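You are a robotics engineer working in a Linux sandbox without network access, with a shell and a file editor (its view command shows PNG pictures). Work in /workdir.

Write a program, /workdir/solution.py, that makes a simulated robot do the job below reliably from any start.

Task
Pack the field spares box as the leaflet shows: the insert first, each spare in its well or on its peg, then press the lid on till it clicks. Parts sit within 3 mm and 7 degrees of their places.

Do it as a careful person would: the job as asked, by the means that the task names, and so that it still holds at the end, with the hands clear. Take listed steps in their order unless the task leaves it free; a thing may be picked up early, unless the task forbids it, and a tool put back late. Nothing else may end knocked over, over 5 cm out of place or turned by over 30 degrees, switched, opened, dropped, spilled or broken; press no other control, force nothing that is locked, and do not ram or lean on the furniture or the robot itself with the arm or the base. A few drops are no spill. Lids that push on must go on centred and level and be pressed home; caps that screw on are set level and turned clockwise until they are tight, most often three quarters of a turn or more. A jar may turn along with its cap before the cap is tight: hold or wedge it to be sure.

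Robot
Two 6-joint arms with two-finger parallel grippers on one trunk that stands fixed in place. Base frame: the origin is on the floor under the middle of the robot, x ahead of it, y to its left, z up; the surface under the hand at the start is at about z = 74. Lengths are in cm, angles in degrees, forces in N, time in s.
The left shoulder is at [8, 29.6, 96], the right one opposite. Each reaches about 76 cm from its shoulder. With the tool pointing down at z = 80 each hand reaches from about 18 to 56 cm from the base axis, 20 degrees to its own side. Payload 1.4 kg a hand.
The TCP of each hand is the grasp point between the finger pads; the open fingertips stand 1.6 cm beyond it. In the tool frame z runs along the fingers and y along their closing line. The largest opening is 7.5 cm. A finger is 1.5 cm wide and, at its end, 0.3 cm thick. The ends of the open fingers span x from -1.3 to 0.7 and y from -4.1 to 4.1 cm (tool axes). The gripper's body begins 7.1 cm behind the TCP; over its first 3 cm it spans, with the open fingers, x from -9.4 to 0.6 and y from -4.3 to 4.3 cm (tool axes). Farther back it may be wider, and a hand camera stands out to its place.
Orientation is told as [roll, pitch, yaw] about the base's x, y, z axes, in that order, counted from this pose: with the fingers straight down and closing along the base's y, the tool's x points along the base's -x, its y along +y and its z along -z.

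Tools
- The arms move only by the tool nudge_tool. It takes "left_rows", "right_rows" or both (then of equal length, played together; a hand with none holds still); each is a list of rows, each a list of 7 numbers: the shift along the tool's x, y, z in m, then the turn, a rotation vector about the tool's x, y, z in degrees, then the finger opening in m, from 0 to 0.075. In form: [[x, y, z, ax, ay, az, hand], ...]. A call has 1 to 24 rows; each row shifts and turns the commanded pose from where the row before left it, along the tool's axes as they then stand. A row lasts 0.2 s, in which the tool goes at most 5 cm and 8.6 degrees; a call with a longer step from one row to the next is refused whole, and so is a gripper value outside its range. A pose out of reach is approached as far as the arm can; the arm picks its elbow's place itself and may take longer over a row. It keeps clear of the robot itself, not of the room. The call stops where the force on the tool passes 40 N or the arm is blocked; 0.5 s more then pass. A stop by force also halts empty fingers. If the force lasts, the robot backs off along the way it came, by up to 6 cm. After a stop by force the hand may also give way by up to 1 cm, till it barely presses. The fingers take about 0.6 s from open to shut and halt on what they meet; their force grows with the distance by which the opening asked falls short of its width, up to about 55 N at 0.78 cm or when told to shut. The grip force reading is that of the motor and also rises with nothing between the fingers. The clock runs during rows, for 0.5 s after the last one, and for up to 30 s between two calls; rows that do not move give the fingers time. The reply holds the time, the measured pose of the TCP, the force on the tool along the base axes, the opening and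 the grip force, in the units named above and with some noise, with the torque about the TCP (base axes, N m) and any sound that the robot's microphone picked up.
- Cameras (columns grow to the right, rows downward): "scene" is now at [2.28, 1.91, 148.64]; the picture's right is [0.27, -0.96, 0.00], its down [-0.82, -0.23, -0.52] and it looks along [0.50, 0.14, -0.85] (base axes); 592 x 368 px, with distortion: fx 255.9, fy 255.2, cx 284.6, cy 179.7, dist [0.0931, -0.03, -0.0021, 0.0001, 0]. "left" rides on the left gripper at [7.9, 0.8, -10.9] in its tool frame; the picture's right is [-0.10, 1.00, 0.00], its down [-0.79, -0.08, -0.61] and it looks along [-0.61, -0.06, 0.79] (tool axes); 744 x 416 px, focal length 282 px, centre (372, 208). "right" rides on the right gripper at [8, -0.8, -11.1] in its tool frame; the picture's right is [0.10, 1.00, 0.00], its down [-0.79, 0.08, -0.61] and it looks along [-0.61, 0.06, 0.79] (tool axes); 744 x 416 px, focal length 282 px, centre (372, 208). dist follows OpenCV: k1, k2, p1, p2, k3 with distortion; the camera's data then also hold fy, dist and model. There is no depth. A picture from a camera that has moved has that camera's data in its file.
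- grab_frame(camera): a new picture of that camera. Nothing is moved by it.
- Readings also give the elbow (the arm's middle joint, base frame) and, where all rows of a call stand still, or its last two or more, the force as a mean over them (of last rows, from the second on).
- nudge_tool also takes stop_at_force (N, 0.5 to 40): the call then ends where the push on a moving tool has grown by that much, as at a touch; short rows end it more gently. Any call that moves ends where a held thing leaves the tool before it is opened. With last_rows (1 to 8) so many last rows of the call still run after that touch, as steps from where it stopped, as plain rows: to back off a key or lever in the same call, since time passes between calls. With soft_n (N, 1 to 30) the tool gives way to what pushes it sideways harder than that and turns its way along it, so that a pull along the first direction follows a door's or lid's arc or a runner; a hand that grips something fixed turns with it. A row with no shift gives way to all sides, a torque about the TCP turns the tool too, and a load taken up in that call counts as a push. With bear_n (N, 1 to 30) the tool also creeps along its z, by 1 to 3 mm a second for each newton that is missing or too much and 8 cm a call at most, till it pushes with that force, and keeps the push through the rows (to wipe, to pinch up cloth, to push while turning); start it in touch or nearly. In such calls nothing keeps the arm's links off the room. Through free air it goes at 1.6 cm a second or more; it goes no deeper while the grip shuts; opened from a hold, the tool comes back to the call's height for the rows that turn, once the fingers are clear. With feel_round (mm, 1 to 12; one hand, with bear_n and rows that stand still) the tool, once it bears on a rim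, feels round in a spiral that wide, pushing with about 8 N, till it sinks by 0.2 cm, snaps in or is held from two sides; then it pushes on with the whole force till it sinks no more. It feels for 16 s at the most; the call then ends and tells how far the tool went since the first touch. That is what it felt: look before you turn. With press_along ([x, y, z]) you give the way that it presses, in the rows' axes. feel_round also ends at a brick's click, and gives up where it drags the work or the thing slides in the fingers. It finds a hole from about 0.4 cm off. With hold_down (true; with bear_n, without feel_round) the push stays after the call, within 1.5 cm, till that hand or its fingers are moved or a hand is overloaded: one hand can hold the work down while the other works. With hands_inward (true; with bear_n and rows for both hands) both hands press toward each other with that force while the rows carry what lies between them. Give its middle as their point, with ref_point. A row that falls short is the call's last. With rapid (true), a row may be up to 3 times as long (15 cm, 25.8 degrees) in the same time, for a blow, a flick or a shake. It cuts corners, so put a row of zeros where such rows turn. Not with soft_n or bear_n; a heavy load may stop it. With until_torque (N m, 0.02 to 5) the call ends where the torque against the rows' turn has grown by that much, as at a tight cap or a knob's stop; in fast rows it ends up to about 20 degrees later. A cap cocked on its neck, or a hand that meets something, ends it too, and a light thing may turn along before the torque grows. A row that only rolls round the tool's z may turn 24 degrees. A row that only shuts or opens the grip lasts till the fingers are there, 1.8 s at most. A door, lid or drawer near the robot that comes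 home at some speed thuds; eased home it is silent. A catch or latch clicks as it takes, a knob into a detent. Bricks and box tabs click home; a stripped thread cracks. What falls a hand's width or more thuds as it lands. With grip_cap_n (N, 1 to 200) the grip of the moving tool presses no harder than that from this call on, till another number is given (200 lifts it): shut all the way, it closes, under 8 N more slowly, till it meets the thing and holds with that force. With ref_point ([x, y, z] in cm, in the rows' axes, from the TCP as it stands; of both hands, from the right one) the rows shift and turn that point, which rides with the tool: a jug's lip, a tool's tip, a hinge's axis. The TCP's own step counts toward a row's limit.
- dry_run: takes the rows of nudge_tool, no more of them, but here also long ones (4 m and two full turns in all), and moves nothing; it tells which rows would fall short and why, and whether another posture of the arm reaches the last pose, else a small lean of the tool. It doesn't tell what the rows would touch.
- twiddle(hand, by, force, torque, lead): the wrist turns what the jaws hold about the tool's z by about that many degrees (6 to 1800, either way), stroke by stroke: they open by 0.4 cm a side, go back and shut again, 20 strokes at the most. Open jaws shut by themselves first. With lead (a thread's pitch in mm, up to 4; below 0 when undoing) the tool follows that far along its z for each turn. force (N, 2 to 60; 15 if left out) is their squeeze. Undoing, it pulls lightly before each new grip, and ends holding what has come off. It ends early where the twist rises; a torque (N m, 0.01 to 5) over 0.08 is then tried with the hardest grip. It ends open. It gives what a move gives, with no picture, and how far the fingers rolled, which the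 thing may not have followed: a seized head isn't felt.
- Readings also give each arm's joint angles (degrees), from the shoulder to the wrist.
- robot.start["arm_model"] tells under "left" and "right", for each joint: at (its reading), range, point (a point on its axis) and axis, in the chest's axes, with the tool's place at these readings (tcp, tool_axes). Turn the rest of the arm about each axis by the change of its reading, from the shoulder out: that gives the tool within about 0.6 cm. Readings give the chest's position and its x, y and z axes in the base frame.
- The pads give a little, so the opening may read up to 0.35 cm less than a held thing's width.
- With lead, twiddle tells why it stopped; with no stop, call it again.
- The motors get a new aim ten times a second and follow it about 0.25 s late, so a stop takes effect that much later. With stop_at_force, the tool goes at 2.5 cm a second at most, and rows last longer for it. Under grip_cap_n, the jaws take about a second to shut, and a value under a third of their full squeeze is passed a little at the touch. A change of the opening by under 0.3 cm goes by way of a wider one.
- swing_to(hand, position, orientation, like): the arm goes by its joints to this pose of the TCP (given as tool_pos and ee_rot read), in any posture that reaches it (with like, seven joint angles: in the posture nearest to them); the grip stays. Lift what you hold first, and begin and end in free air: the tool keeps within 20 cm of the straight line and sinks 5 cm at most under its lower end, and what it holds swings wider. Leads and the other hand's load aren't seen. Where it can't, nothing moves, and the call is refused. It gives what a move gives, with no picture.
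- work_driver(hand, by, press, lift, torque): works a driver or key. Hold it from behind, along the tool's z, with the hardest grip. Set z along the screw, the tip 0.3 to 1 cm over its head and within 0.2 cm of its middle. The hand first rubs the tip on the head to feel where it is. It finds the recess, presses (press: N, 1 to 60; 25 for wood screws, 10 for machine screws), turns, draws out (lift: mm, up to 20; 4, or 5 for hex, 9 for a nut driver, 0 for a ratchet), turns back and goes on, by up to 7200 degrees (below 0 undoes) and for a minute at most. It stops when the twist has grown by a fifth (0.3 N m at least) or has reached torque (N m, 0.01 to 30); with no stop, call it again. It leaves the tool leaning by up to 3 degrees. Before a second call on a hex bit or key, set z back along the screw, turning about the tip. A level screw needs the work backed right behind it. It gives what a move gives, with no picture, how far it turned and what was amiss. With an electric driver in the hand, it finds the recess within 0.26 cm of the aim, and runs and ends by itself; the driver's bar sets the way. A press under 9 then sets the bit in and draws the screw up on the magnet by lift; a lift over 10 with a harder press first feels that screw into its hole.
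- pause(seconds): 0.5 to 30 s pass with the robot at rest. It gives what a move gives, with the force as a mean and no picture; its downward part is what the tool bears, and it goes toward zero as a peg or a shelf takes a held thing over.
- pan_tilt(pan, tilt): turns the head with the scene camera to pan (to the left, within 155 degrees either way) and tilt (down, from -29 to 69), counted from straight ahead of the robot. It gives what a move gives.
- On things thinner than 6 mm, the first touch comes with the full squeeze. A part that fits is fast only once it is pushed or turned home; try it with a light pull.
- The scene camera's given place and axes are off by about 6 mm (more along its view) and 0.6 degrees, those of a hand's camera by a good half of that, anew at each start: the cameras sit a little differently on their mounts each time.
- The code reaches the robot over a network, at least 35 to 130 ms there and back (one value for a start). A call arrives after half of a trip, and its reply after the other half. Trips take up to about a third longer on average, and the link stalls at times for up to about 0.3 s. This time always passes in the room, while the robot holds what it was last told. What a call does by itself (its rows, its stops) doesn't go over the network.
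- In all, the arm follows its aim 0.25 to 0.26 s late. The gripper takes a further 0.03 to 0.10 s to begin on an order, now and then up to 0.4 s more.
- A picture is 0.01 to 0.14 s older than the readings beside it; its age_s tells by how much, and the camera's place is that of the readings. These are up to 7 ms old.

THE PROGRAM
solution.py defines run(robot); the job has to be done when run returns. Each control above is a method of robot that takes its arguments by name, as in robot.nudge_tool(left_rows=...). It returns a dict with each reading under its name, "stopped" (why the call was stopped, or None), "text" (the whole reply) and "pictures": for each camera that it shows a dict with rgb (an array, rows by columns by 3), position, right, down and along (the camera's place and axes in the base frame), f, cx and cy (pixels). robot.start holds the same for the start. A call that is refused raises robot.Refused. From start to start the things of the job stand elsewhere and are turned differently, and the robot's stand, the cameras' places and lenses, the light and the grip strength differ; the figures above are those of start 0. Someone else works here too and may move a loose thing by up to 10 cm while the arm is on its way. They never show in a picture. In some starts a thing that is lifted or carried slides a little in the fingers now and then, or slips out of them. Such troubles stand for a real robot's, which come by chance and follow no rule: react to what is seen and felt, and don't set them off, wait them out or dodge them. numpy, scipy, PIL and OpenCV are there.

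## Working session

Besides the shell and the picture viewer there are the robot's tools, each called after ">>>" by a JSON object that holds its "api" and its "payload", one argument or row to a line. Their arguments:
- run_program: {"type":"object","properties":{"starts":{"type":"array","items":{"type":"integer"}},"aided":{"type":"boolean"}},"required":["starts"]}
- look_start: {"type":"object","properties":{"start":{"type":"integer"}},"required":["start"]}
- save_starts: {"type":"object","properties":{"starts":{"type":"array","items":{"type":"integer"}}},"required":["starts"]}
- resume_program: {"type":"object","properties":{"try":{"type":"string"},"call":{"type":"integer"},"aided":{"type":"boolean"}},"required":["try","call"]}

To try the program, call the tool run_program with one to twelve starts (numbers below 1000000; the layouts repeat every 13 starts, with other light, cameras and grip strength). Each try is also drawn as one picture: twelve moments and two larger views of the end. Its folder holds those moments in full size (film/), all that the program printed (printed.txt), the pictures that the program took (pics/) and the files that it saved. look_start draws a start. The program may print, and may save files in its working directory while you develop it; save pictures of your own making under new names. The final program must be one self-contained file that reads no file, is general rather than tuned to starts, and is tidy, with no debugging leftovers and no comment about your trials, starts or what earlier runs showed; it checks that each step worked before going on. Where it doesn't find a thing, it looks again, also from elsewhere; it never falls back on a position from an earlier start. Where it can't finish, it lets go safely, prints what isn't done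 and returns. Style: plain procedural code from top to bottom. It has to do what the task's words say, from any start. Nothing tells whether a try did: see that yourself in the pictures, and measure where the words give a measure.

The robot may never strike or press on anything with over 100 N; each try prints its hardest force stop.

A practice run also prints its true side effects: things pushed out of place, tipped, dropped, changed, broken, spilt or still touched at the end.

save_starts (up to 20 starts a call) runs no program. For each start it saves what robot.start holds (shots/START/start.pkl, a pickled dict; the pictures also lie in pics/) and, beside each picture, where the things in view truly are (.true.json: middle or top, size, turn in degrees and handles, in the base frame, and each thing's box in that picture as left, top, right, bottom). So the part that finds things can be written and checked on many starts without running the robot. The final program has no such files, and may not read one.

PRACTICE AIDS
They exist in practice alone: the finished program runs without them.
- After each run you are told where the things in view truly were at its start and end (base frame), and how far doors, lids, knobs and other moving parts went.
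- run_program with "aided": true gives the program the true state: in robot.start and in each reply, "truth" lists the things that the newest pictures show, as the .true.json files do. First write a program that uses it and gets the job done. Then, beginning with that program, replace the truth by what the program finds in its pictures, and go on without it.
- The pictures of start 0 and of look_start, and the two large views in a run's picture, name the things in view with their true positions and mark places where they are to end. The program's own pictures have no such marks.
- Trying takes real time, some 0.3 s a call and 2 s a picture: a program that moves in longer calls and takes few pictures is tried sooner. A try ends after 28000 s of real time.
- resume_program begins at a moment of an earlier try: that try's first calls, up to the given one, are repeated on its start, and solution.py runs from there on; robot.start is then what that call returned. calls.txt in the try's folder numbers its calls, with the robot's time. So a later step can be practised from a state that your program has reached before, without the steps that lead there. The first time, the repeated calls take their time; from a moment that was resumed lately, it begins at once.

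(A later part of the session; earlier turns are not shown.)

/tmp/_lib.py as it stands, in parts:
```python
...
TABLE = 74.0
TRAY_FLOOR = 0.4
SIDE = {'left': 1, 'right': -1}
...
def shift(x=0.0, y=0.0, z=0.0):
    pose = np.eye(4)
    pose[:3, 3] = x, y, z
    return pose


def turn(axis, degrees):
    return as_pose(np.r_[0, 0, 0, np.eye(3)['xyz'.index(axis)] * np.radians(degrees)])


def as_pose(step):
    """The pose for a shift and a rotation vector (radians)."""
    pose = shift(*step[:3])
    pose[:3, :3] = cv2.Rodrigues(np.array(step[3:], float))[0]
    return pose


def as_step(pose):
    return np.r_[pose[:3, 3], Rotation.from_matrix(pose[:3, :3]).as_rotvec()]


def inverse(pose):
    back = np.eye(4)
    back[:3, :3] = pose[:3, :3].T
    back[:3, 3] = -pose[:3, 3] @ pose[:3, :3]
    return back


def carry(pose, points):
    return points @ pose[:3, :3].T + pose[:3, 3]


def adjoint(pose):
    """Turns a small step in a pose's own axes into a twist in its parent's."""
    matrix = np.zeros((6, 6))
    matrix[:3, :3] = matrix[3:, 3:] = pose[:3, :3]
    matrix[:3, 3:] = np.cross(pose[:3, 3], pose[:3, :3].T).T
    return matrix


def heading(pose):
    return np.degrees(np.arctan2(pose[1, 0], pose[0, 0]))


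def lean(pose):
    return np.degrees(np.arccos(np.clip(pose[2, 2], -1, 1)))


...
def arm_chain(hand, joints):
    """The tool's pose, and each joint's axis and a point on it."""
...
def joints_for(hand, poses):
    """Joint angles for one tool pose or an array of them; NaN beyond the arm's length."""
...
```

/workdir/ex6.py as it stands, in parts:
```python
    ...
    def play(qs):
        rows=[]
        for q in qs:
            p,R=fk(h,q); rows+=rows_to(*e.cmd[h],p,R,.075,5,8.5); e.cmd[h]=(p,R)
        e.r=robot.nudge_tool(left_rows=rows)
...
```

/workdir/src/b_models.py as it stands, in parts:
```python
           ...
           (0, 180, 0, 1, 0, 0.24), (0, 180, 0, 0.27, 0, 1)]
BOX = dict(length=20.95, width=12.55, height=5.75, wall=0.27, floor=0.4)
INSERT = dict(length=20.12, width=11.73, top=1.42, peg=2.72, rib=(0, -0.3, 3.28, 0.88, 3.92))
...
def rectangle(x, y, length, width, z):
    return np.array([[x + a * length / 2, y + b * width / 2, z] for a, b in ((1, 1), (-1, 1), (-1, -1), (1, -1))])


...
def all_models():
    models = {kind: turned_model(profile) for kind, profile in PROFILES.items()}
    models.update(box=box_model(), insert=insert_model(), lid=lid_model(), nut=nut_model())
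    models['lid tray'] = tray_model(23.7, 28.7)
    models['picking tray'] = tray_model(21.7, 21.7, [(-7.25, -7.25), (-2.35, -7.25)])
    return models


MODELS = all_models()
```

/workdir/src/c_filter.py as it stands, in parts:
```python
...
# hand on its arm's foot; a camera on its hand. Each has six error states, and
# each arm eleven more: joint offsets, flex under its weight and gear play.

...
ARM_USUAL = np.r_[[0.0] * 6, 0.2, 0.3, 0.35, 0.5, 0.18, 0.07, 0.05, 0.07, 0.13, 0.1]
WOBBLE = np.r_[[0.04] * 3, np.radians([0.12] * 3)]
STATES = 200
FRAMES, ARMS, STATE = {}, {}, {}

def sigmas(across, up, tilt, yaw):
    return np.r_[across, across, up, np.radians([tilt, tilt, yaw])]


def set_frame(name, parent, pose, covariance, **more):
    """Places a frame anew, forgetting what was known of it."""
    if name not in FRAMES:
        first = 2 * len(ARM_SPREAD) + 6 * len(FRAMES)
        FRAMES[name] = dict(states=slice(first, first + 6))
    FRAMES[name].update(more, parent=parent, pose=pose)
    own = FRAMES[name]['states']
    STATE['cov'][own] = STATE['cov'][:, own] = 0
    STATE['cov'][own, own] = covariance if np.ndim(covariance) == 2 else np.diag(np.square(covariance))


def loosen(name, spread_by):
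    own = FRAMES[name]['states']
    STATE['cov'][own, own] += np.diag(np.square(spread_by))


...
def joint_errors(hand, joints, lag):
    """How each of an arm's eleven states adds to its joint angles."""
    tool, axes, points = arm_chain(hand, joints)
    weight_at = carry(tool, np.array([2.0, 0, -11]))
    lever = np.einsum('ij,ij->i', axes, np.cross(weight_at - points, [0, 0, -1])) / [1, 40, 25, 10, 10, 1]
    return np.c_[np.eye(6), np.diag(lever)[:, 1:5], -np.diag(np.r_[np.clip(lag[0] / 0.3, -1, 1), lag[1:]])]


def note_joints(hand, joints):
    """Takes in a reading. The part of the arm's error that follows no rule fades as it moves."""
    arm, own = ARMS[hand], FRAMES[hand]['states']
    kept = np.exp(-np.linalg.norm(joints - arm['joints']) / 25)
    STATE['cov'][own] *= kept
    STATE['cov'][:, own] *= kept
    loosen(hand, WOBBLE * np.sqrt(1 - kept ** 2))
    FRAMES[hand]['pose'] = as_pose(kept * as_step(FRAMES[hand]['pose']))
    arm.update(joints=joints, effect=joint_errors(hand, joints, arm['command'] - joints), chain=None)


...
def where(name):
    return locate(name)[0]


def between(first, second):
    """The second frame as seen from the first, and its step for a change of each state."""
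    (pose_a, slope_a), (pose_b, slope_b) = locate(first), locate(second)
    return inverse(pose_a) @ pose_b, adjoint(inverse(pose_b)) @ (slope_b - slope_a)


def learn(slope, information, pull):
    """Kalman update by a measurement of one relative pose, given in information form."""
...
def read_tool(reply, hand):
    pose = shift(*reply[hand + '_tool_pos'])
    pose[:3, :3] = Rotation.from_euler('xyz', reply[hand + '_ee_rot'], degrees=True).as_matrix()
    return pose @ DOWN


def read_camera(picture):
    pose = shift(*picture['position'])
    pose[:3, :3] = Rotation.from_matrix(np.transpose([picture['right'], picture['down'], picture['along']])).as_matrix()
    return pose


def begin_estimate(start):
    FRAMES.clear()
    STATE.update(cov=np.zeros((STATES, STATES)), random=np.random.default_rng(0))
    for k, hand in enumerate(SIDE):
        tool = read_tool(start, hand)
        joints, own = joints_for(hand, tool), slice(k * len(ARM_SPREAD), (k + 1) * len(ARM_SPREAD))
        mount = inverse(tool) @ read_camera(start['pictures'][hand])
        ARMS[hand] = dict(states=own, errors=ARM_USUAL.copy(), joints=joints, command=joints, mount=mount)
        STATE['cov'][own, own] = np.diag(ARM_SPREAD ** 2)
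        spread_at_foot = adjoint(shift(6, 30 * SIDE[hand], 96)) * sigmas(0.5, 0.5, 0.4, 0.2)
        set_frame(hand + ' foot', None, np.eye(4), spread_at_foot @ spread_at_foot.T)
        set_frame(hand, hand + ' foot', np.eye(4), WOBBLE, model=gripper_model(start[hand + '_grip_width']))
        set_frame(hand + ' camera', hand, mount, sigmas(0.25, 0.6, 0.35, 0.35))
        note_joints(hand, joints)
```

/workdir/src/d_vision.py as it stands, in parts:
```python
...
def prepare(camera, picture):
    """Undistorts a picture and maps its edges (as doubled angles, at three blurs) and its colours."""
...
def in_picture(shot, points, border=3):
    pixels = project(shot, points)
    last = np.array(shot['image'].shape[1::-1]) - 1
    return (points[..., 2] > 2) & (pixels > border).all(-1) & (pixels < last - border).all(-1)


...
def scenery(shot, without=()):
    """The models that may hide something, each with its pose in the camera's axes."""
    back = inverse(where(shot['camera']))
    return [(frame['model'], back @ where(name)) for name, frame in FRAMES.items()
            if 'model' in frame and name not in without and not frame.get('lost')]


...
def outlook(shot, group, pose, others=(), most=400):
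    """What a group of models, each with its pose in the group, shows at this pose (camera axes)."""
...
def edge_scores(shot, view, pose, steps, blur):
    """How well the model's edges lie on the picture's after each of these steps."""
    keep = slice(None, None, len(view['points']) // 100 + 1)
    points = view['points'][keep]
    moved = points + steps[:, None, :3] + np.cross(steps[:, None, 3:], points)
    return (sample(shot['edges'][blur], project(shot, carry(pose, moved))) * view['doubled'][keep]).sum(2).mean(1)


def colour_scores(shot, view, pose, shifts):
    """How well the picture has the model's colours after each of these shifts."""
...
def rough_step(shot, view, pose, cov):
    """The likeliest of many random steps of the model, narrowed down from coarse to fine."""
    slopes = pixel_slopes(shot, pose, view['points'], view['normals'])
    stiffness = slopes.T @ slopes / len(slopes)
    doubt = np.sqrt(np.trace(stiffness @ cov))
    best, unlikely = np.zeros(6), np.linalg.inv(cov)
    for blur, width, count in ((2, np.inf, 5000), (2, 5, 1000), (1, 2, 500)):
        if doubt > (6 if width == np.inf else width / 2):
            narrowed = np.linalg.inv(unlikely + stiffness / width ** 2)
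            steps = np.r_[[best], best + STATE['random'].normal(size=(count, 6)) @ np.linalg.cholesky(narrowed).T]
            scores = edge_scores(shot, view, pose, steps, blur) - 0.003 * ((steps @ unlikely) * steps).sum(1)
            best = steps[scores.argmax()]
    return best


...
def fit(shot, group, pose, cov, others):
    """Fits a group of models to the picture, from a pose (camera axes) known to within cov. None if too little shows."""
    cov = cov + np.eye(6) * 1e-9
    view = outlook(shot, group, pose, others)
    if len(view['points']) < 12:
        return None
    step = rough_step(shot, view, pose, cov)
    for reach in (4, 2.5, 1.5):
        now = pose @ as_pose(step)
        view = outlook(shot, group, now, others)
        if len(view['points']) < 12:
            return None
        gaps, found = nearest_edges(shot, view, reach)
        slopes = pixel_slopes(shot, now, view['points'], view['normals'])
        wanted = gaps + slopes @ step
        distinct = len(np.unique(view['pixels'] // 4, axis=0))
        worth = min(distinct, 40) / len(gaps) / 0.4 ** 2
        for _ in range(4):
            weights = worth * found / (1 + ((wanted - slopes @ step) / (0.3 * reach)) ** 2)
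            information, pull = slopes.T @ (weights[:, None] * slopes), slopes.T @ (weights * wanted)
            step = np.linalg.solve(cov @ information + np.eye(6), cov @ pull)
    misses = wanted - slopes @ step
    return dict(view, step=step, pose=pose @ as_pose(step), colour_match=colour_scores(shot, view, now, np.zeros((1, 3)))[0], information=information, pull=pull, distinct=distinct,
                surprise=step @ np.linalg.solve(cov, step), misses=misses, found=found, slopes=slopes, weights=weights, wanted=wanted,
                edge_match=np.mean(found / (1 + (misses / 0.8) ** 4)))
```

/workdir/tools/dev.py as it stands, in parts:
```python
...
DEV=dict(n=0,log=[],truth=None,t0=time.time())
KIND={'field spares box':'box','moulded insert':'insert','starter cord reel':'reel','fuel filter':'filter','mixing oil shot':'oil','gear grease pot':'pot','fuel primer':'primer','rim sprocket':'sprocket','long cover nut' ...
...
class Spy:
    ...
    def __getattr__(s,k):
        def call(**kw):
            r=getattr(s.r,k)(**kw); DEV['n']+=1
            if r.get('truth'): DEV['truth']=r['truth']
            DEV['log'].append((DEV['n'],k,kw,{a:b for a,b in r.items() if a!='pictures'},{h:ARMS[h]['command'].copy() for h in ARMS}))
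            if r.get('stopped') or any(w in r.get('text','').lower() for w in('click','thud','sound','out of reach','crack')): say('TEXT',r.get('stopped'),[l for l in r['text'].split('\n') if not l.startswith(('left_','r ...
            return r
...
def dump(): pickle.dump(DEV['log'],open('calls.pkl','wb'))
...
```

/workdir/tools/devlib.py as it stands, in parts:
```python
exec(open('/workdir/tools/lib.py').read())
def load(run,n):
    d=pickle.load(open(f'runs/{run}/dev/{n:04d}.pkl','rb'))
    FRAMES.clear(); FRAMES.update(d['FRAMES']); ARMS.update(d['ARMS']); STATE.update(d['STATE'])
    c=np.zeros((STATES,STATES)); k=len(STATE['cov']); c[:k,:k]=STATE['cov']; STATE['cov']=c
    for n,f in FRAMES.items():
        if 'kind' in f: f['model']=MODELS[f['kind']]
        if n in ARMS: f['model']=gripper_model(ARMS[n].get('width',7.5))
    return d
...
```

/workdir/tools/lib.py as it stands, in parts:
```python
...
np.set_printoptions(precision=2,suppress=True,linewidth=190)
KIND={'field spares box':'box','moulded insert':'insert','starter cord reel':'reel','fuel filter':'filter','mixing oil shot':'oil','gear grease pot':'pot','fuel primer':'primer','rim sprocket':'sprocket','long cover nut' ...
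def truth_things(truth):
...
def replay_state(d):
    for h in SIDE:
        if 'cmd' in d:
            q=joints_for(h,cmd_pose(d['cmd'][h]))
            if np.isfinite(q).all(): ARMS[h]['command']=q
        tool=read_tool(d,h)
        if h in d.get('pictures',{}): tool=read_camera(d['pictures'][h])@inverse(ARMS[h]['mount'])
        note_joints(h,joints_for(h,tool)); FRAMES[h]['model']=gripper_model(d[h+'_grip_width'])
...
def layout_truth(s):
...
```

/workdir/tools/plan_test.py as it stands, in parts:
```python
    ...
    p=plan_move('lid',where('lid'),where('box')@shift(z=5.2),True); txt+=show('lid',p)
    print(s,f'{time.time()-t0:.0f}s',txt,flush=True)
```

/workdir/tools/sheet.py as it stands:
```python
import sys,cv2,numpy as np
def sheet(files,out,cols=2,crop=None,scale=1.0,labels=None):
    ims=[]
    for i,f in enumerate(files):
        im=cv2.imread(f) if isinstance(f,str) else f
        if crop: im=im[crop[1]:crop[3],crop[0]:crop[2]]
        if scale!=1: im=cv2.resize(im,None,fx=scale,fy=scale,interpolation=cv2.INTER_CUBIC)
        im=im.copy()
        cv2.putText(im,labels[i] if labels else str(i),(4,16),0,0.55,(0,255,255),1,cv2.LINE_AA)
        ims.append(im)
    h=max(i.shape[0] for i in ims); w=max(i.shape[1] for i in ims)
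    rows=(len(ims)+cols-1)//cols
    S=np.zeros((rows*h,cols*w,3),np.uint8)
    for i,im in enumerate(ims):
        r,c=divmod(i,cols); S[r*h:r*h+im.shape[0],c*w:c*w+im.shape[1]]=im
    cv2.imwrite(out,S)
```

```bash
cd /workdir; cp -r src /workdir/tools/src_v1; python3 - <<'E'
p='src/b_models.py'; s=open(p).read()
s=s.replace("wall=0.27, floor=0.4)","wall=0.27, floor=0.18)")
open(p,'w').write(s)
p='src/c_filter.py'; s=open(p).read()
s=s.replace("each arm eleven more: joint offsets, flex under its weight and gear play.","each arm sixteen more: joint offsets, flex under its weight and gear play.")
s=s.replace("How each of an arm's eleven states","How each of an arm's states")
s=s.replace('''def loosen(name, spread_by):
    own = FRAMES[name]['states']
    STATE['cov'][own, own] += np.diag(np.square(spread_by))
''','''def loosen(name, cov):
    own = FRAMES[name]['states']
    STATE['cov'][own, own] += cov
''')
s=s.replace('''def sigmas(across, up, tilt, yaw):
    return np.r_[across, across, up, np.radians([tilt, tilt, yaw])]
''','''def doubt(across, up, tilt, yaw, axes=np.eye(4)):
    """The covariance of a pose, from its standard deviations in the given axes."""
    factor = adjoint(axes) * np.r_[across, across, up, np.radians([tilt, tilt, yaw])]
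    return factor @ factor.T


def room_axes(pose):
    """The room's axes at a pose's origin, as seen from that pose."""
    return inverse(pose) @ shift(*pose[:3, 3])
''')
s=s.replace("WOBBLE = np.r_[[0.04] * 3, np.radians([0.12] * 3)]","WOBBLE = np.diag(np.r_[[0.04] * 3, np.radians([0.12] * 3)] ** 2)")
s=s.replace("def set_frame(name, parent, pose, covariance, **more):","def set_frame(name, parent, pose, cov, **more):")
s=s.replace("= covariance if np.ndim(covariance) == 2 else np.diag(np.square(covariance))","= cov")
s=s.replace("loosen(hand, WOBBLE * np.sqrt(1 - kept ** 2))","loosen(hand, WOBBLE * (1 - kept ** 2))")
s=s.replace('''        spread_at_foot = adjoint(shift(6, 30 * SIDE[hand], 96)) * sigmas(0.5, 0.5, 0.4, 0.2)
        set_frame(hand + ' foot', None, np.eye(4), spread_at_foot @ spread_at_foot.T)
''','''        set_frame(hand + ' foot', None, np.eye(4), doubt(0.5, 0.5, 0.4, 0.2, shift(6, 30 * SIDE[hand], 96)))
''')
s=s.replace("sigmas(0.25, 0.6, 0.35, 0.35)","doubt(0.25, 0.6, 0.35, 0.35)")
s=s.replace('''def read_camera(picture):''','''def joints_near(hand, joints, spread_of_joints, pose):
    """The joint angles that agree best with a reading of them and a reading of the tool's pose."""
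    tool, axes, points = arm_chain(hand, joints)
    weights = 1 / np.r_[[0.012] * 3, np.radians([0.04] * 3)]
    slope = np.radians(np.c_[np.cross(axes, tool[:3, 3] - points), axes]) * weights
    miss = np.r_[pose[:3, 3] - tool[:3, 3], as_step(pose @ inverse(tool))[3:]] * weights
    return joints + np.linalg.solve(slope @ slope.T + np.eye(6) / spread_of_joints ** 2, slope @ miss)


def read_joints(reply, hand):
    return joints_near(hand, np.delete(reply[hand + '_joint angles'], 2), 0.035, read_tool(reply, hand))


def read_camera(picture):''')
s=s.replace("joints, own = joints_for(hand, tool), slice","joints, own = read_joints(start, hand), slice")
open(p,'w').write(s)
p='src/d_vision.py'; s=open(p).read()
s=s.replace('''    doubt = np.sqrt(np.trace(stiffness @ cov))''','''    vagueness = np.sqrt(np.trace(stiffness @ cov))''').replace("if doubt > (6","if vagueness > (6")
s=s.replace('''    return dict(view, step=step, pose=pose @ as_pose(step), colour_match=colour_scores(shot, view, now, np.zeros((1, 3)))[0], information=information, pull=pull, distinct=distinct,
                surprise=step @ np.linalg.solve(cov, step), misses=misses, found=found, slopes=slopes, weights=weights, wanted=wanted,
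                edge_match=np.mean(found / (1 + (misses / 0.8) ** 4)))
''','''    return dict(view, pose=pose @ as_pose(step), information=information, pull=pull, distinct=distinct,
                misses=misses, found=found, slopes=slopes, weights=weights, wanted=wanted, step=step,  # DEV
                surprise=step @ np.linalg.solve(cov, step), edge_match=np.mean(found / (1 + (misses / 0.8) ** 4)),
                colour_match=colour_scores(shot, view, now, np.zeros((1, 3)))[0])
''')
open(p,'w').write(s)
p='tools/lib.py'; s=open(p).read()
s=s.replace("sigmas(","doubt(")
open(p,'w').write(s)
E
cat > src/e_seeing.py <<'E'
# ---------------------------------------------------------------- keeping track of things

PAD = np.array([0.1, 0.0, 1.3])
SLIDE = np.diag(np.r_[0.25, 0.02, 0.35, np.radians([1, 7, 3])] ** 2)


def things():
    """The things whose places are known, the large ones first and the trays last."""
    names = [name for name, frame in FRAMES.items() if 'kind' in frame and not frame['lost']]
    return sorted(names, key=lambda name: (name.endswith('tray'), -FRAMES[name]['model']['radius']))


def held_by(hand):
    return [name for name in things() if FRAMES[name]['parent'] == hand]


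def slack(name):
    """The covariance of how a thing may have shifted: in the fingers, in its seat or on the table."""
    frame = FRAMES[name]
    if frame['parent'] in ARMS:
        at_pads = adjoint(inverse(frame['pose']) @ shift(*PAD))
        return at_pads @ SLIDE @ at_pads.T
    if frame['parent'] is None:
        return doubt(0.5, 0.02, 0.1, 4, room_axes(frame['pose']))
    return doubt(0.12, 0.05, 0.3, 0.5) if name == 'insert' else doubt(0.08, 0.05, 2, 10)


def fit_frames(shot, names, extra=0):
    """Fits these frames' models as one rigid group, from where they are believed to be."""
    pose, slope = between(shot['camera'], names[0])
    group = [(FRAMES[name]['model'], between(names[0], name)[0]) for name in names]
    result = fit(shot, group, pose, slope @ STATE['cov'] @ slope.T + extra, scenery(shot, names))
    return result and dict(result, slope=slope)


def follow(shot, name):
    """Finds a thing again close to its place and learns from it: 'seen', 'hidden' or 'missing'."""
    held = FRAMES[name]['parent'] in ARMS
    for extra in (np.zeros((6, 6)), slack(name)):
        result = shot['fits'][name] = fit_frames(shot, [name], extra)
        if result is None or (result['share'] < 0.4 and result['distinct'] < 45):
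            return 'missing' if extra.any() else 'hidden'
        if (result['edge_match'] > (0.5 if extra.any() else 0.4) and result['surprise'] < (12 if held else 25)
                and (result['colour_match'] > 0.35 or len(result['spots']) < 6)):
            loosen(name, extra)
            trust = 0.02 if name.endswith('tray') else 1
            learn(result['slope'], trust * result['information'], trust * result['pull'])
            return 'seen'
    return 'missing'


def find_fingers(shot, hand):
    """Learns from the empty fingers how the camera sits on the hand."""
    result = shot['fits'][hand] = fit_frames(shot, [hand])
    if result and result['edge_match'] > 0.5 and result['surprise'] < 40:
        learn(result['slope'], result['information'] / 4, result['pull'] / 4)


def find_bearings(shot):
    """While a camera's aim is still vague, sets it roughly by all that it shows."""
    names = [name for name in things() if FRAMES[name]['parent'] not in ARMS]
    if names:
        slope = between(shot['camera'], names[0])[1][3:]
        if np.trace(slope @ STATE['cov'] @ slope.T) > np.radians(2.5) ** 2:
            result = fit_frames(shot, names)
            if not result or result['edge_match'] < 0.35 or result['distinct'] < 100:
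                return False
            learn(result['slope'], result['information'] / 50, result['pull'] / 50)
    return True


def digest(camera, picture):
    """Updates the estimate by a picture; the shot that comes back tells what was seen in it."""
    shot = dict(prepare(camera, picture), fits={}, status={})
    if camera in ARMS:
        arm = ARMS[camera]
        note_joints(camera, joints_near(camera, arm['joints'], 0.05, read_camera(picture) @ inverse(arm['mount'])))
        if not held_by(camera):
            find_fingers(shot, camera)
    else:
        set_frame(shot['camera'], None, read_camera(picture), doubt(0.4, 0.9, 0.5, 0.5))
    shot['aimed'] = find_bearings(shot)
    if shot['aimed']:
        for name in things():
            shot['status'][name] = follow(shot, name)
    return shot


def look(robot, camera):
    return digest(camera, robot.grab_frame(camera=camera)['pictures'][camera])


E
cat > src/f_finding.py <<'E'
# ---------------------------------------------------------------- searching a picture for things

LARGE = ['box', 'lid', 'insert', 'lid tray', 'picking tray']
SPARES = ['pot', 'oil', 'reel', 'primer', 'filter 1', 'filter 2', 'nut 1', 'nut 2', 'sprocket']
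BENCH = np.array([50.0, 5.0]), np.array([30.0, 60.0])


def kind_of(name):
    return name.rstrip(' 12')


def grid(centre, half, step):
    """Points a step apart on a level rectangle."""
    xs, ys = (c + step * np.arange(-round(h / step), round(h / step) + 1) for c, h in zip(centre, half))
    return np.dstack(np.meshgrid(xs, ys)).reshape(-1, 2)


def covers(name, point, margin=0.0):
    """Whether a point lies over a thing's footprint."""
    model = FRAMES[name]['model']
    inside = carry(inverse(where(name)), np.r_[point[:2], TABLE])
    return (np.abs(inside - model['middle'])[:2] < model['size'][:2] / 2 + margin).all()


def ground(kind, point):
    """The height at which a thing of this kind would stand there."""
    if kind.endswith('tray') or kind == 'box':
        return TABLE
    if kind not in LARGE and 'insert' in things() and covers('insert', point):
        return where('insert')[2, 3] + INSERT['top']
    return TABLE + TRAY_FLOOR * any(covers(name, point) for name in things() if name.endswith('tray'))


def rests(kind, step, lying):
    """The poses in which a thing may rest on the origin, no more than a step apart at its rim."""
    model = MODELS[kind]
    pose = np.eye(4)
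    if lying:
        pose = shift(z=model['size'][0] / 2) @ turn('y', 90) @ turn('z', 90) @ shift(*-model['middle'])
    whole = 360 if lying else model['symmetry']
    count = int(np.radians(whole) * model['radius'] / step / 1.5) + 1
    return [turn('z', whole * k / count) @ pose for k in range(count)]


def guesses(shot, kind, area, lying):
    """Poses (room axes) within an area where the picture has this thing's colours and outline, the best first."""
    model, camera = MODELS[kind], inverse(where(shot['camera']))
    tile, blur = (10, 2) if kind in LARGE else (5, 1)
    found = []
    for spot in grid(*area, tile):
        place = shift(*spot, ground(kind, spot))
        seen = camera @ place
        if not in_picture(shot, seen[:3, 3], -20) or seen[2, 3] > (150 if kind in LARGE else 48):
            continue
        step = 2 * blur * seen[2, 3] / shot['focal'][0]
        steps = np.pad(grid((0, 0), (tile / 2, tile / 2), step), ((0, 0), (0, 4)))
        best = 0, None
        for rest in rests(kind, step, lying):
            view = outlook(shot, [(model, rest)], seen, most=100)
            if view['share'] < 0.5:
                continue
            colours = colour_scores(shot, view, seen, steps[:, :3])
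            if colours.max() < 0.3:
                break
            likely = np.nonzero(colours > colours.max() - 0.3)[0]
            scores = edge_scores(shot, view, seen, steps[likely], blur) + 0.15 * colours[likely]
            if scores.max() > best[0]:
                best = scores.max(), place @ shift(*steps[likely[scores.argmax()], :3]) @ rest
        if best[0] > 0.15:
            found.append(best)
    return [pose for _, pose in sorted(found, key=lambda entry: -entry[0])]


def is_free(kind, pose):
    """Whether no known thing is where this one would be."""
    middle = carry(pose, MODELS[kind]['middle'])
    for name in things():
        other = FRAMES[name]['model']
        if name not in LARGE and kind not in LARGE:
            gap = np.linalg.norm(carry(where(name), other['middle']) - middle)
            if gap < 0.4 * (other['size'][0] + MODELS[kind]['size'][0]):
                return False
        elif name in LARGE and name.endswith('tray') == kind.endswith('tray') and covers(name, middle):
            return kind not in LARGE and FRAMES['insert']['parent'] == 'box' and name != 'lid'
    return True


def candidates(shot, kind, area, lying):
    """The best guesses at a thing, each fitted to the picture and rated."""
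    model, camera, rated = MODELS[kind], where(shot['camera']), []
    for pose in [pose for pose in guesses(shot, kind, area, lying) if is_free(kind, pose)][:5]:
        lift = ground(kind, pose[:3, 3]) - ground(kind, np.round((pose[:2, 3] - area[0]) / 5) * 5 + area[0])
        ray = pose[:3, 3] - camera[:3, 3]
        pose = shift(*ray / ray[2] * lift * (kind not in LARGE)) @ pose
        cov = doubt(0.6, 0.3, 0.3, 3, room_axes(pose)) if kind in LARGE else doubt(0.15, 0.1, 5 * lying, 8, room_axes(pose))
        result = fit(shot, [(model, np.eye(4))], inverse(camera) @ pose, cov, scenery(shot))
        if result and result['share'] > 0.5:
            rating = result['edge_match'] + 0.5 * result['colour_match']
            rated.append((rating, kind, camera @ result['pose'], pose, result))
    return rated


E
cat > tools/find_test.py <<'E'
exec(open('/workdir/tools/lib.py').read())
def adopt(shot,name,pose,base):
    k=kind_of(name); p=shift(z=base[2,3]-pose[2,3])@pose
    set_frame(name,None,base,doubt(2,.03,.1,10,room_axes(base)),model=MODELS[k],kind=k,lost=False)
    FRAMES[name]['pose']=shift(*pose[:2,3],base[2,3])@turn('z',heading(pose))
for run in sys.argv[1:]:
    L=pickle.load(open(f'runs/010_start{run}/log.pkl','rb')); begin_estimate(L[0][1]); d=L[1][1]; replay_state(d)
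    shot=digest('scene',d['pictures']['scene']); TH=layout_truth(int(run))
    for k in ['lid tray','picking tray','box','lid','insert']:
        t0=time.time(); c=sorted(candidates(shot,k,BENCH,False),key=lambda c:-c[0]); t=[t for t in TH if KIND.get(t['name'],t['name'])==k]
        t=t[0] if t else dict(centre=[0,0],yaw=0)
        print(run,k,f'{time.time()-t0:.1f}s',' | '.join(f"{r:.2f}({f['edge_match']:.2f}) d{np.hypot(*(p[:2,3]-t['centre'][:2])):.1f} y{(heading(p)-t['yaw']+180)%360-180:.0f}" for r,_,p,_,f in c))
        if c:
            p=c[0][2]; set_frame(k,None,shift(*p[:2,3],ground(k,p[:3,3]))@turn('z',heading(p)),doubt(1,.03,.1,2),model=MODELS[k],kind=k,lost=False)
E
export OMP_NUM_THREADS=1 OPENBLAS_NUM_THREADS=1; sed -i 's/^PAD = np.array.*$//' src/h_plan.py; sed -i 's/sigmas(/doubt(/g' src/j_handle.py tools/dev.py; (python3 tools/find_test.py 0 2 3 4 6 7 > /tmp/o1 2>&1 & python3 tools/find_test.py 8 9 10 11 12 14 > /tmp/o2 2>&1; wait); cat /tmp/o1 /tmp/o2
```

```text
0 lid tray 0.7s 0.70(0.56) d56.3 y88 | 0.70(0.56) d56.3 y88 | 0.70(0.56) d56.3 y88 | 0.67(0.51) d4.8 y93 | 0.66(0.51) d4.8 y93
0 picking tray 1.4s 0.55(0.46) d54.5 y95 | 0.51(0.45) d54.4 y94 | 0.38(0.37) d21.1 y-1
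0 box 2.4s 1.26(0.76) d28.4 y6 | 1.14(0.64) d0.7 y-0 | 1.14(0.64) d0.6 y-0 | 1.13(0.63) d0.9 y0 | 0.99(0.56) d42.4 y3
0 lid 2.7s 0.91(0.58) d29.4 y174 | 0.91(0.58) d29.5 y173 | 0.90(0.57) d29.5 y173 | 0.87(0.54) d28.3 y173 | 0.82(0.46) d88.4 y178
0 insert 4.6s 1.28(0.78) d1.1 y-0 | 0.74(0.28) d5.4 y3 | 0.69(0.30) d6.9 y-2 | 0.69(0.25) d6.0 y178 | 0.60(0.19) d35.5 y-5
2 lid tray 0.6s 0.87(0.71) d55.7 y86 | 0.79(0.57) d3.7 y89 | 0.67(0.65) d49.7 y86 | 0.67(0.65) d49.7 y86 | 0.64(0.52) d5.1 y94
2 picking tray 1.2s 0.62(0.59) d54.1 y93 | 0.54(0.44) d53.8 y99
2 box 2.1s 1.25(0.78) d25.9 y-173 | 1.24(0.75) d0.6 y-180 | 1.24(0.74) d0.7 y-180 | 1.00(0.51) d1.6 y-175 | 0.97(0.49) d1.9 y-174
2 lid 2.3s 0.94(0.63) d26.5 y172 | 0.94(0.62) d26.5 y172 | 0.93(0.61) d26.5 y172 | 0.90(0.59) d26.7 y172 | 0.82(0.52) d86.9 y176
2 insert 5.1s 1.29(0.80) d1.0 y-0 | 0.74(0.35) d5.1 y5 | 0.65(0.24) d46.9 y86 | 0.58(0.21) d98.7 y4 | 0.48(0.21) d33.8 y-3
3 lid tray 0.4s 
3 picking tray 1.1s 0.90(0.79) d1.0 y0 | 0.90(0.79) d1.0 y0 | 0.43(0.31) d3.4 y4 | 0.42(0.23) d8.0 y-173 | 0.33(0.21) d5.6 y175
3 box 3.3s 1.03(0.68) d1.0 y-1 | 1.03(0.68) d1.0 y-1 | 0.99(0.62) d30.4 y50 | 0.90(0.52) d1.8 y-1 | 0.79(0.47) d37.8 y50
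3 lid 3.5s 1.22(0.81) d1.4 y-180 | 1.12(0.82) d1.3 y-180 | 0.82(0.49) d85.4 y-177 | 0.75(0.47) d5.5 y-180 | 0.68(0.41) d27.4 y-108
3 insert 5.6s 1.27(0.78) d1.3 y0 | 0.69(0.24) d95.9 y93 | 0.63(0.21) d46.4 y93 | 0.60(0.29) d5.5 y9 | 0.53(0.16) d56.5 y-86
4 lid tray 0.6s 0.88(0.67) d3.9 y91 | 0.82(0.64) d4.0 y92 | 0.68(0.66) d49.0 y91 | 0.66(0.64) d49.0 y91 | 0.58(0.56) d55.6 y-91
4 picking tray 1.2s 1.24(0.89) d0.3 y1 | 1.23(0.88) d0.3 y0 | 0.76(0.48) d0.1 y88 | 0.62(0.30) d2.4 y85 | 0.55(0.37) d8.0 y-79
4 box 1.0s 1.10(0.69) d0.3 y-180 | 0.99(0.50) d0.5 y174 | 0.85(0.52) d4.0 y-178 | 0.85(0.52) d4.1 y-178 | 0.71(0.49) d6.4 y179
4 lid 0.8s 0.68(0.45) d22.8 y-165 | 0.66(0.40) d42.2 y178 | 0.55(0.38) d27.3 y-147 | 0.53(0.41) d47.1 y-178 | 0.52(0.41) d47.0 y-178
4 insert 4.5s 1.14(0.75) d0.3 y1 | 0.47(0.27) d12.5 y-179 | 0.47(0.18) d111.2 y-167 | 0.46(0.16) d110.8 y-167 | 0.41(0.21) d13.0 y-178
6 lid tray 0.6s 0.67(0.66) d52.8 y91 | 0.67(0.54) d3.4 y90 | 0.65(0.52) d3.4 y90 | 0.64(0.61) d52.4 y89 | 0.60(0.60) d52.9 y91
6 picking tray 1.2s 0.52(0.41) d53.1 y92 | 0.50(0.38) d54.8 y91
6 box 0.8s 1.13(0.76) d0.9 y1 | 1.13(0.76) d0.9 y1 | 1.01(0.70) d26.5 y89 | 1.00(0.70) d26.8 y89 | 0.89(0.63) d3.1 y1
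6 lid 0.8s 1.15(0.84) d0.5 y-179 | 1.14(0.82) d0.6 y-179 | 1.12(0.82) d0.5 y-180 | 1.12(0.81) d0.5 y-179 | 0.59(0.38) d23.4 y-166
6 insert 4.6s 1.22(0.74) d0.5 y1 | 0.80(0.37) d0.8 y-175 | 0.52(0.19) d56.6 y2 | 0.51(0.18) d113.5 y-165 | 0.50(0.27) d34.6 y-4
7 lid tray 0.6s 0.69(0.54) d4.1 y91 | 0.66(0.52) d5.2 y92 | 0.65(0.49) d4.3 y91 | 0.61(0.47) d5.2 y92 | 0.59(0.52) d50.1 y91
7 picking tray 1.2s 1.22(0.85) d0.7 y0 | 1.02(0.60) d0.6 y91 | 0.71(0.45) d8.0 y2 | 0.69(0.45) d8.1 y3 | 0.68(0.35) d1.0 y8
7 box 2.2s 1.24(0.75) d0.7 y1 | 1.23(0.74) d0.7 y1 | 1.23(0.77) d22.5 y-72 | 1.02(0.59) d45.9 y-75 | 0.86(0.46) d1.8 y4
7 lid 2.3s 1.21(0.83) d0.8 y-180 | 1.21(0.83) d1.2 y-179 | 1.20(0.82) d1.0 y-179 | 1.19(0.83) d1.1 y-180 | 0.82(0.50) d88.2 y-180
7 insert 5.1s 1.20(0.72) d0.6 y1 | 0.68(0.33) d53.5 y0 | 0.66(0.29) d5.1 y7 | 0.51(0.27) d33.8 y-5 | 0.44(0.15) d105.8 y-166
8 lid tray 0.6s 0.73(0.57) d4.3 y90 | 0.66(0.64) d55.7 y88 | 0.65(0.63) d49.9 y88 | 0.65(0.63) d55.6 y88 | 0.58(0.58) d50.0 y88
8 picking tray 1.3s 1.18(0.86) d0.6 y0 | 1.03(0.63) d0.6 y90 | 0.70(0.48) d6.2 y-91 | 0.67(0.37) d2.6 y17 | 0.63(0.31) d1.3 y-82
8 box 2.3s 1.20(0.73) d0.5 y-180 | 1.18(0.71) d0.5 y-179 | 1.14(0.67) d0.5 y-178 | 1.01(0.65) d25.4 y179 | 1.00(0.58) d3.1 y179
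8 lid 2.3s 1.17(0.85) d0.4 y-180 | 1.15(0.83) d0.3 y-180 | 0.75(0.51) d25.8 y89 | 0.75(0.51) d25.8 y89 | 0.62(0.43) d28.2 y99
8 insert 3.9s 1.27(0.77) d0.2 y0 | 0.70(0.30) d47.0 y-91 | 0.64(0.24) d56.7 y88 | 0.43(0.16) d97.0 y9 | 0.43(0.24) d34.7 y-7
9 lid tray 0.7s 0.78(0.60) d2.7 y93 | 0.69(0.56) d3.1 y93 | 0.65(0.54) d35.4 y98 | 0.60(0.60) d48.0 y94 | 0.53(0.52) d48.7 y99
9 picking tray 1.6s 1.16(0.72) d1.0 y-2 | 0.98(0.63) d0.8 y-90 | 0.95(0.57) d1.0 y89 | 0.82(0.48) d0.6 y-90 | 0.35(0.30) d17.6 y13
9 box 1.9s 1.23(0.74) d26.7 y83 | 1.13(0.72) d27.6 y83 | 1.03(0.70) d1.0 y-0 | 0.72(0.50) d5.0 y-1 | 0.48(0.35) d28.6 y75
9 lid 1.8s 0.82(0.51) d32.6 y97 | 0.66(0.48) d84.0 y-176 | 0.66(0.41) d30.5 y108 | 0.60(0.40) d26.3 y-102 | 0.55(0.37) d41.1 y178
9 insert 6.1s 1.25(0.79) d1.4 y0 | 0.87(0.41) d1.0 y-177 | 0.66(0.28) d46.1 y94 | 0.63(0.20) d95.5 y94 | 0.56(0.31) d16.5 y85
10 lid tray 0.7s 0.82(0.64) d48.6 y90 | 0.74(0.57) d4.3 y93 | 0.68(0.59) d56.3 y90 | 0.67(0.58) d48.6 y90 | 0.66(0.57) d4.7 y91
10 picking tray 1.5s 0.61(0.46) d18.1 y177 | 0.59(0.49) d54.6 y90 | 0.58(0.46) d54.5 y91 | 0.35(0.33) d47.9 y87
10 box 2.0s 1.27(0.78) d1.0 y-1 | 1.24(0.74) d0.9 y179 | 1.09(0.62) d1.9 y-180 | 1.06(0.58) d1.8 y-180 | 1.05(0.56) d34.2 y-85
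10 lid 2.5s 1.37(0.88) d1.4 y-180 | 1.36(0.88) d1.2 y-180 | 0.81(0.57) d26.2 y90 | 0.76(0.50) d26.2 y90 | 0.65(0.37) d25.7 y93
10 insert 4.5s 1.24(0.74) d1.4 y0 | 0.76(0.31) d6.3 y4 | 0.71(0.27) d8.5 y172 | 0.55(0.18) d38.2 y-14 | 0.49(0.20) d36.2 y-1
11 lid tray 0.5s 0.74(0.64) d56.2 y86 | 0.70(0.68) d55.5 y86 | 0.59(0.57) d48.6 y-93 | 0.58(0.57) d48.6 y-94 | 0.43(0.29) d61.6 y168
11 picking tray 1.0s 0.36(0.36) d21.9 y89 | 0.36(0.33) d21.6 y88
11 box 2.1s 1.00(0.63) d49.1 y-102 | 0.93(0.54) d31.2 y-7 | 0.92(0.50) d31.1 y-8 | 0.84(0.51) d3.2 y-1 | 0.83(0.43) d4.3 y-1
11 lid 2.1s 1.16(0.83) d0.7 y180 | 1.16(0.83) d0.7 y180 | 1.16(0.83) d0.8 y-180 | 1.15(0.83) d0.8 y-180 | 0.97(0.69) d33.6 y-172
11 insert 3.8s 1.22(0.73) d0.6 y0 | 1.22(0.73) d0.6 y0 | 0.58(0.33) d51.4 y175 | 0.51(0.28) d34.8 y-7 | 0.46(0.17) d102.1 y-168
12 lid tray 1.7s 0.76(0.61) d4.1 y91 | 0.76(0.61) d4.1 y91 | 0.73(0.53) d106.2 y-180 | 0.68(0.53) d48.7 y93 | 0.61(0.51) d49.9 y89
12 picking tray 3.9s 1.20(0.71) d0.9 y-0 | 1.20(0.71) d0.9 y-0 | 0.81(0.44) d1.0 y-87 | 0.76(0.40) d1.1 y-86 | 0.54(0.28) d8.1 y171
12 box 0.9s 1.24(0.74) d1.7 y180 | 1.18(0.68) d1.6 y179 | 1.17(0.74) d24.7 y179 | 1.16(0.74) d24.6 y178 | 0.69(0.50) d9.6 y178
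12 lid 1.1s 1.35(0.87) d1.6 y179 | 1.34(0.87) d1.8 y180 | 1.29(0.82) d2.3 y180 | 0.60(0.33) d21.3 y-156
12 insert 5.7s 1.25(0.75) d2.0 y-0 | 0.79(0.35) d1.7 y-180 | 0.70(0.20) d32.0 y168 | 0.64(0.25) d4.1 y-173 | 0.49(0.21) d33.8 y-2
14 lid tray 0.8s 0.65(0.53) d4.5 y94 | 0.61(0.56) d55.4 y90 | 0.61(0.50) d4.5 y94 | 0.57(0.57) d49.1 y89 | 0.56(0.56) d49.1 y89
14 picking tray 2.0s 1.03(0.69) d0.7 y179 | 0.98(0.60) d0.6 y89 | 0.71(0.47) d6.2 y0 | 0.69(0.37) d4.3 y1 | 0.68(0.40) d6.8 y-95
14 box 3.3s 1.19(0.70) d0.3 y-180 | 1.18(0.70) d0.2 y-179 | 1.18(0.69) d28.0 y-88 | 1.15(0.65) d27.5 y-88 | 0.71(0.43) d22.0 y-90
14 lid 3.5s 1.24(0.81) d0.1 y179 | 1.22(0.80) d0.4 y179 | 1.02(0.65) d2.0 y179 | 0.86(0.56) d62.2 y178 | 0.75(0.48) d86.2 y180
14 insert 7.6s 1.30(0.81) d0.1 y-0 | 0.77(0.35) d3.9 y-1 | 0.70(0.27) d46.9 y90 | 0.57(0.28) d19.0 y80 | 0.53(0.22) d16.3 y82
```

```bash
cd /workdir; cat > src/f_finding.py <<'E'
# ---------------------------------------------------------------- searching a picture for things

LARGE = ['insert', 'lid', 'box', 'lid tray', 'picking tray']
SPARES = ['pot', 'oil', 'reel', 'primer', 'filter 1', 'filter 2', 'nut 1', 'nut 2', 'sprocket']
BENCH = (50, 5), (30, 60)


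def kind_of(name):
    return name.rstrip(' 12')


def grid(centre, half, step):
    """Points a step apart on a level rectangle."""
    xs, ys = (c + step * np.arange(-round(h / step), round(h / step) + 1) for c, h in zip(centre, half))
    return np.dstack(np.meshgrid(xs, ys)).reshape(-1, 2)


def covers(name, point, margin=0.0):
    """Whether a point lies over a known thing's footprint."""
    if name not in things():
        return False
    inside = carry(inverse(where(name)), np.r_[point[:2], TABLE])
    return (np.abs(inside[:2]) < FRAMES[name]['model']['size'][:2] / 2 + margin).all()


def ground(kind, point):
    """The height at which a thing of this kind would stand there."""
    if kind == 'box' or kind.endswith('tray'):
        return TABLE
    if kind not in LARGE and covers('insert', point):
        return where('insert')[2, 3] + INSERT['top']
    on_tray = covers('lid tray', point) or covers('picking tray', point)
    return TABLE + TRAY_FLOOR * (on_tray or (kind in LARGE and 'lid tray' not in things()))


def rests(kind, step, lying):
    """The poses in which a thing may rest on the origin, about a step apart at its rim."""
    model, pose = MODELS[kind], np.eye(4)
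    if lying:
        pose = shift(z=model['size'][0] / 2) @ turn('y', 90) @ turn('z', 90) @ shift(*-model['middle'])
    whole = 360 if lying else model['symmetry']
    count = int(np.radians(whole) * model['radius'] / step / 1.5) + 1
    return [turn('z', whole * k / count) @ pose for k in range(count)]


def guesses(shot, kind, area, lying):
    """Poses within an area (centre and half sizes) where the picture has a thing's colours and outline, best first."""
    model, camera = MODELS[kind], where(shot['camera'])
    tile, blur, farthest = (10, 2, 150) if kind in LARGE else (5, 1, 48)
    found = []
    for spot in grid(*area, tile):
        spot = np.r_[spot, ground(kind, spot)]
        seen = inverse(camera) @ shift(*spot)
        if not in_picture(shot, seen[:3, 3], -20) or seen[2, 3] > farthest:
            continue
        step = 2 * blur * seen[2, 3] / shot['focal'][0]
        steps = np.pad(grid((0, 0), (tile / 2, tile / 2), step), ((0, 0), (0, 4)))
        for rest in rests(kind, step, lying):
            view = outlook(shot, [(model, rest)], seen, most=100)
            colours = colour_scores(shot, view, seen, steps[:, :3])
            if view['share'] < 0.5 or colours.max() < 0.25:
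                break
            likely = np.nonzero(colours > colours.max() - 0.35)[0]
            scores = edge_scores(shot, view, seen, steps[likely], blur) + 0.15 * colours[likely]
            found.append((scores.max(), spot + steps[likely[scores.argmax()], :3], rest))
    for _, spot, rest in sorted(found, key=lambda entry: -entry[0]):
        ray = spot - camera[:3, 3]
        yield shift(*spot + ray / ray[2] * (ground(kind, spot) - spot[2])) @ rest


def is_free(kind, pose):
    """Whether no known thing is where this one would be."""
    middle = carry(pose, MODELS[kind]['middle'])
    for name in things():
        other = FRAMES[name]['model']
        if name in LARGE:
            packing = name != 'lid' and kind not in LARGE and FRAMES['insert']['parent'] == 'box'
            taken = name.endswith('tray') == kind.endswith('tray') and covers(name, middle, 0.5) and not packing
        else:
            gap = np.linalg.norm(carry(where(name), other['middle']) - middle)
            taken = kind not in LARGE and gap < 0.45 * (other['size'][0] + MODELS[kind]['size'][0])
        if taken:
            return False
    return True


def candidates(shot, kind, area, lying):
    """A few different guesses at a thing, each fitted to the picture and rated."""
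    model, camera, tried, rated = MODELS[kind], inverse(where(shot['camera'])), [], []
    for pose in guesses(shot, kind, area, lying):
        if len(tried) == 6:
            break
        apart = [as_step(inverse(other) @ pose) for other in tried]
        if is_free(kind, pose) and all(np.linalg.norm(step[:3]) > 0.3 * model['radius']
                                       or (kind != 'nut' and np.linalg.norm(step[3:]) > 1) for step in apart):
            tried.append(pose)
            spread_of_guess = (0.6, 0.2, 0.3, 3) if kind in LARGE else (0.15, 0.1, 5 * lying, 8)
            result = fit(shot, [(model, np.eye(4))], camera @ pose, doubt(*spread_of_guess, room_axes(pose)), scenery(shot))
            if result and result['share'] > 0.5:
                rated.append(dict(result, kind=kind, guess=pose, rating=result['edge_match'] + result['colour_match'] / 2))
    return rated


def take_up(shot, name, candidate):
    """Enters a thing that has been found into the estimate."""
    kind, pose = candidate['kind'], candidate['guess']
    set_frame(name, None, pose, doubt(3, 0.04, 0.1 if lean(pose) < 45 else 5, 15, room_axes(pose)),
              model=MODELS[kind], kind=kind, lost=False)
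    learn(between(shot['camera'], name)[1], candidate['information'], candidate['pull'])
    shot['status'][name] = 'seen'


def search(shot, names, area=BENCH, lying=False):
    """Searches a picture for those of these things that are lost and takes up the ones it is sure of."""
    lost = [name for name in names if name not in things()]
    kinds = sorted(set(map(kind_of, lost))) if shot['aimed'] else []
    rated = [candidate for kind in kinds for candidate in candidates(shot, kind, area, lying)]
    for candidate in sorted(rated, key=lambda candidate: -candidate['rating']):
        kind = candidate['kind']
        wanted = [name for name in lost if kind_of(name) == kind and name not in things()]
        if wanted and candidate['rating'] > LEAST_RATING.get(kind, 1.0) and is_free(kind, candidate['guess']):
            take_up(shot, wanted[0], candidate)


LEAST_RATING = {'lid tray': 0.5, 'picking tray': 0.6, 'box': 0.9}
E
cat > tools/find_test.py <<'E'
exec(open('/workdir/tools/lib.py').read())
OUT=[]
for run in sys.argv[1:]:
    L=pickle.load(open(f'runs/010_start{run}/log.pkl','rb')); begin_estimate(L[0][1]); d=L[1][1]; replay_state(d)
    shot=digest('scene',d['pictures']['scene']); TH=layout_truth(int(run)); txt=run; t0=time.time()
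    for k in LARGE:
        search(shot,[k],((where('insert')+where('lid'))[:2,3]/2,(4,4)) if k=='lid tray' else BENCH)
        t=[t for t in TH if KIND.get(t['name'],t['name'])==k][0]
        txt+=f" {k}:"+(f"d{np.hypot(*(where(k)[:2,3]-t['centre'][:2])):.1f} y{(heading(where(k))-t['yaw']+90)%360-90:.0f}" if k in things() else 'NONE')
    print(txt,f'{time.time()-t0:.0f}s',flush=True)
    for i,(tag,d) in enumerate(L[2:]):
        if i%6 not in(0,2,4): continue
        replay_state(d); cam,pic=list(d['pictures'].items())[0]; shot=digest(cam,pic); t0=time.time()
        off=where('box')[:2,3]-[t for t in TH if t['name']=='field spares box'][0]['centre'][:2]
        print('  ',cam,shot['aimed'],' '.join(f"{n[:5]}:{s[0]}" for n,s in shot['status'].items()),off,end=' ')
        for k in sorted(set(map(kind_of,SPARES))):
            for c in candidates(shot,k,BENCH,False):
                p=(where(shot['camera'])@c['pose'])[:3,3]
                near=min([t for t in TH if t['name'] in KIND],key=lambda t:np.hypot(*(p[:2]-off-t['centre'][:2]))); dist=np.hypot(*(p[:2]-off-near['centre'][:2]))
                OUT.append(dict(run=run,i=i,kind=k,near=KIND[near['name']],lying=near['tilt']>20,dist=dist,e=c['edge_match'],c=c['colour_match'],z=c['pose'][2,3],share=c['share'],p=p,n=c['distinct']))
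        print(f'{time.time()-t0:.0f}s',flush=True)
pickle.dump(OUT,open(f'/tmp/find_{sys.argv[1]}.pkl','wb'))
E
export OMP_NUM_THREADS=1 OPENBLAS_NUM_THREADS=1; (python3 tools/find_test.py 0 2 3 4 6 7 > /tmp/o1 2>&1 & python3 tools/find_test.py 8 9 10 11 12 14 > /tmp/o2 2>&1; wait); cat /tmp/o1 /tmp/o2 | grep -v "^   "; head -14 /tmp/o1; grep -c False /tmp/o1 /tmp/o2
```

```text
0 insert:d0.7 y-1 lid:d0.4 y179 box:d0.7 y-0 lid tray:d1.4 y182 picking tray:d1.5 y-0 20s
2 insert:d0.6 y-0 lid:d0.2 y180 box:d0.2 y180 lid tray:d0.6 y182 picking tray:d0.6 y-0 22s
3 insert:d1.0 y0 lid:d1.1 y180 box:d1.3 y-1 lid tray:d5.8 y95 picking tray:d1.5 y0 31s
4 insert:d0.3 y1 lid:d32.8 y111 box:NONE lid tray:NONE picking tray:d0.8 y0 19s
Traceback (most recent call last):
  File "/workdir/tools/find_test.py", line 14, in <module>
  File "/tmp/_lib.py", line 428, in where
  File "/tmp/_lib.py", line 413, in locate
KeyError: 'box'
8 insert:d0.1 y0 lid:d0.1 y180 box:d0.2 y180 lid tray:d4.8 y95 picking tray:d0.7 y0 18s
9 insert:d1.0 y0 lid:d0.9 y180 box:d0.5 y-0 lid tray:d3.6 y93 picking tray:d0.4 y-1 18s
10 insert:d1.0 y0 lid:d1.0 y180 box:d1.0 y179 lid tray:d1.0 y182 picking tray:d0.9 y-0 20s
11 insert:d0.6 y-0 lid:d0.5 y180 box:d51.8 y-15 lid tray:NONE picking tray:d0.8 y0 23s
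12 insert:d1.3 y-0 lid:d0.7 y180 box:d0.8 y180 lid tray:d0.5 y180 picking tray:d0.4 y-0 25s
14 insert:d0.2 y-1 lid:d0.2 y179 box:d0.5 y180 lid tray:d4.5 y94 picking tray:d0.8 y-1 27s
0 insert:d0.7 y-1 lid:d0.4 y179 box:d0.7 y-0 lid tray:d1.4 y182 picking tray:d1.5 y-0 20s
   left True box:s lid:s inser:s lid t:s picki:s [-0.61 -0.02] 11s
   left True box:s lid:s inser:s lid t:s picki:m [-0.41 -0.11] 9s
   left True box:s lid:h inser:h lid t:h picki:s [-0.5  -0.03] 9s
   right True box:s lid:s inser:s lid t:s picki:s [-0.39  0.02] 11s
   right True box:s lid:h inser:h lid t:h picki:s [-0.36  0.02] 8s
   right True box:s lid:h inser:h lid t:h picki:s [-0.43 -0.02] 7s
2 insert:d0.6 y-0 lid:d0.2 y180 box:d0.2 y180 lid tray:d0.6 y182 picking tray:d0.6 y-0 22s
   left True box:s lid:s inser:s lid t:s picki:s [0.03 0.11] 11s
   left True box:s lid:s inser:h lid t:s picki:s [0.26 0.  ] 9s
   left True box:s lid:h inser:h lid t:h picki:s [0.28 0.02] 10s
   right True box:s lid:s inser:s lid t:s picki:s [ 0.37 -0.11] 13s
   right True box:s lid:s inser:h lid t:h picki:s [ 0.38 -0.1 ] 13s
   right True box:s lid:h inser:h lid t:h picki:s [ 0.32 -0.18] 10s
/tmp/o1:0
/tmp/o2:0
```

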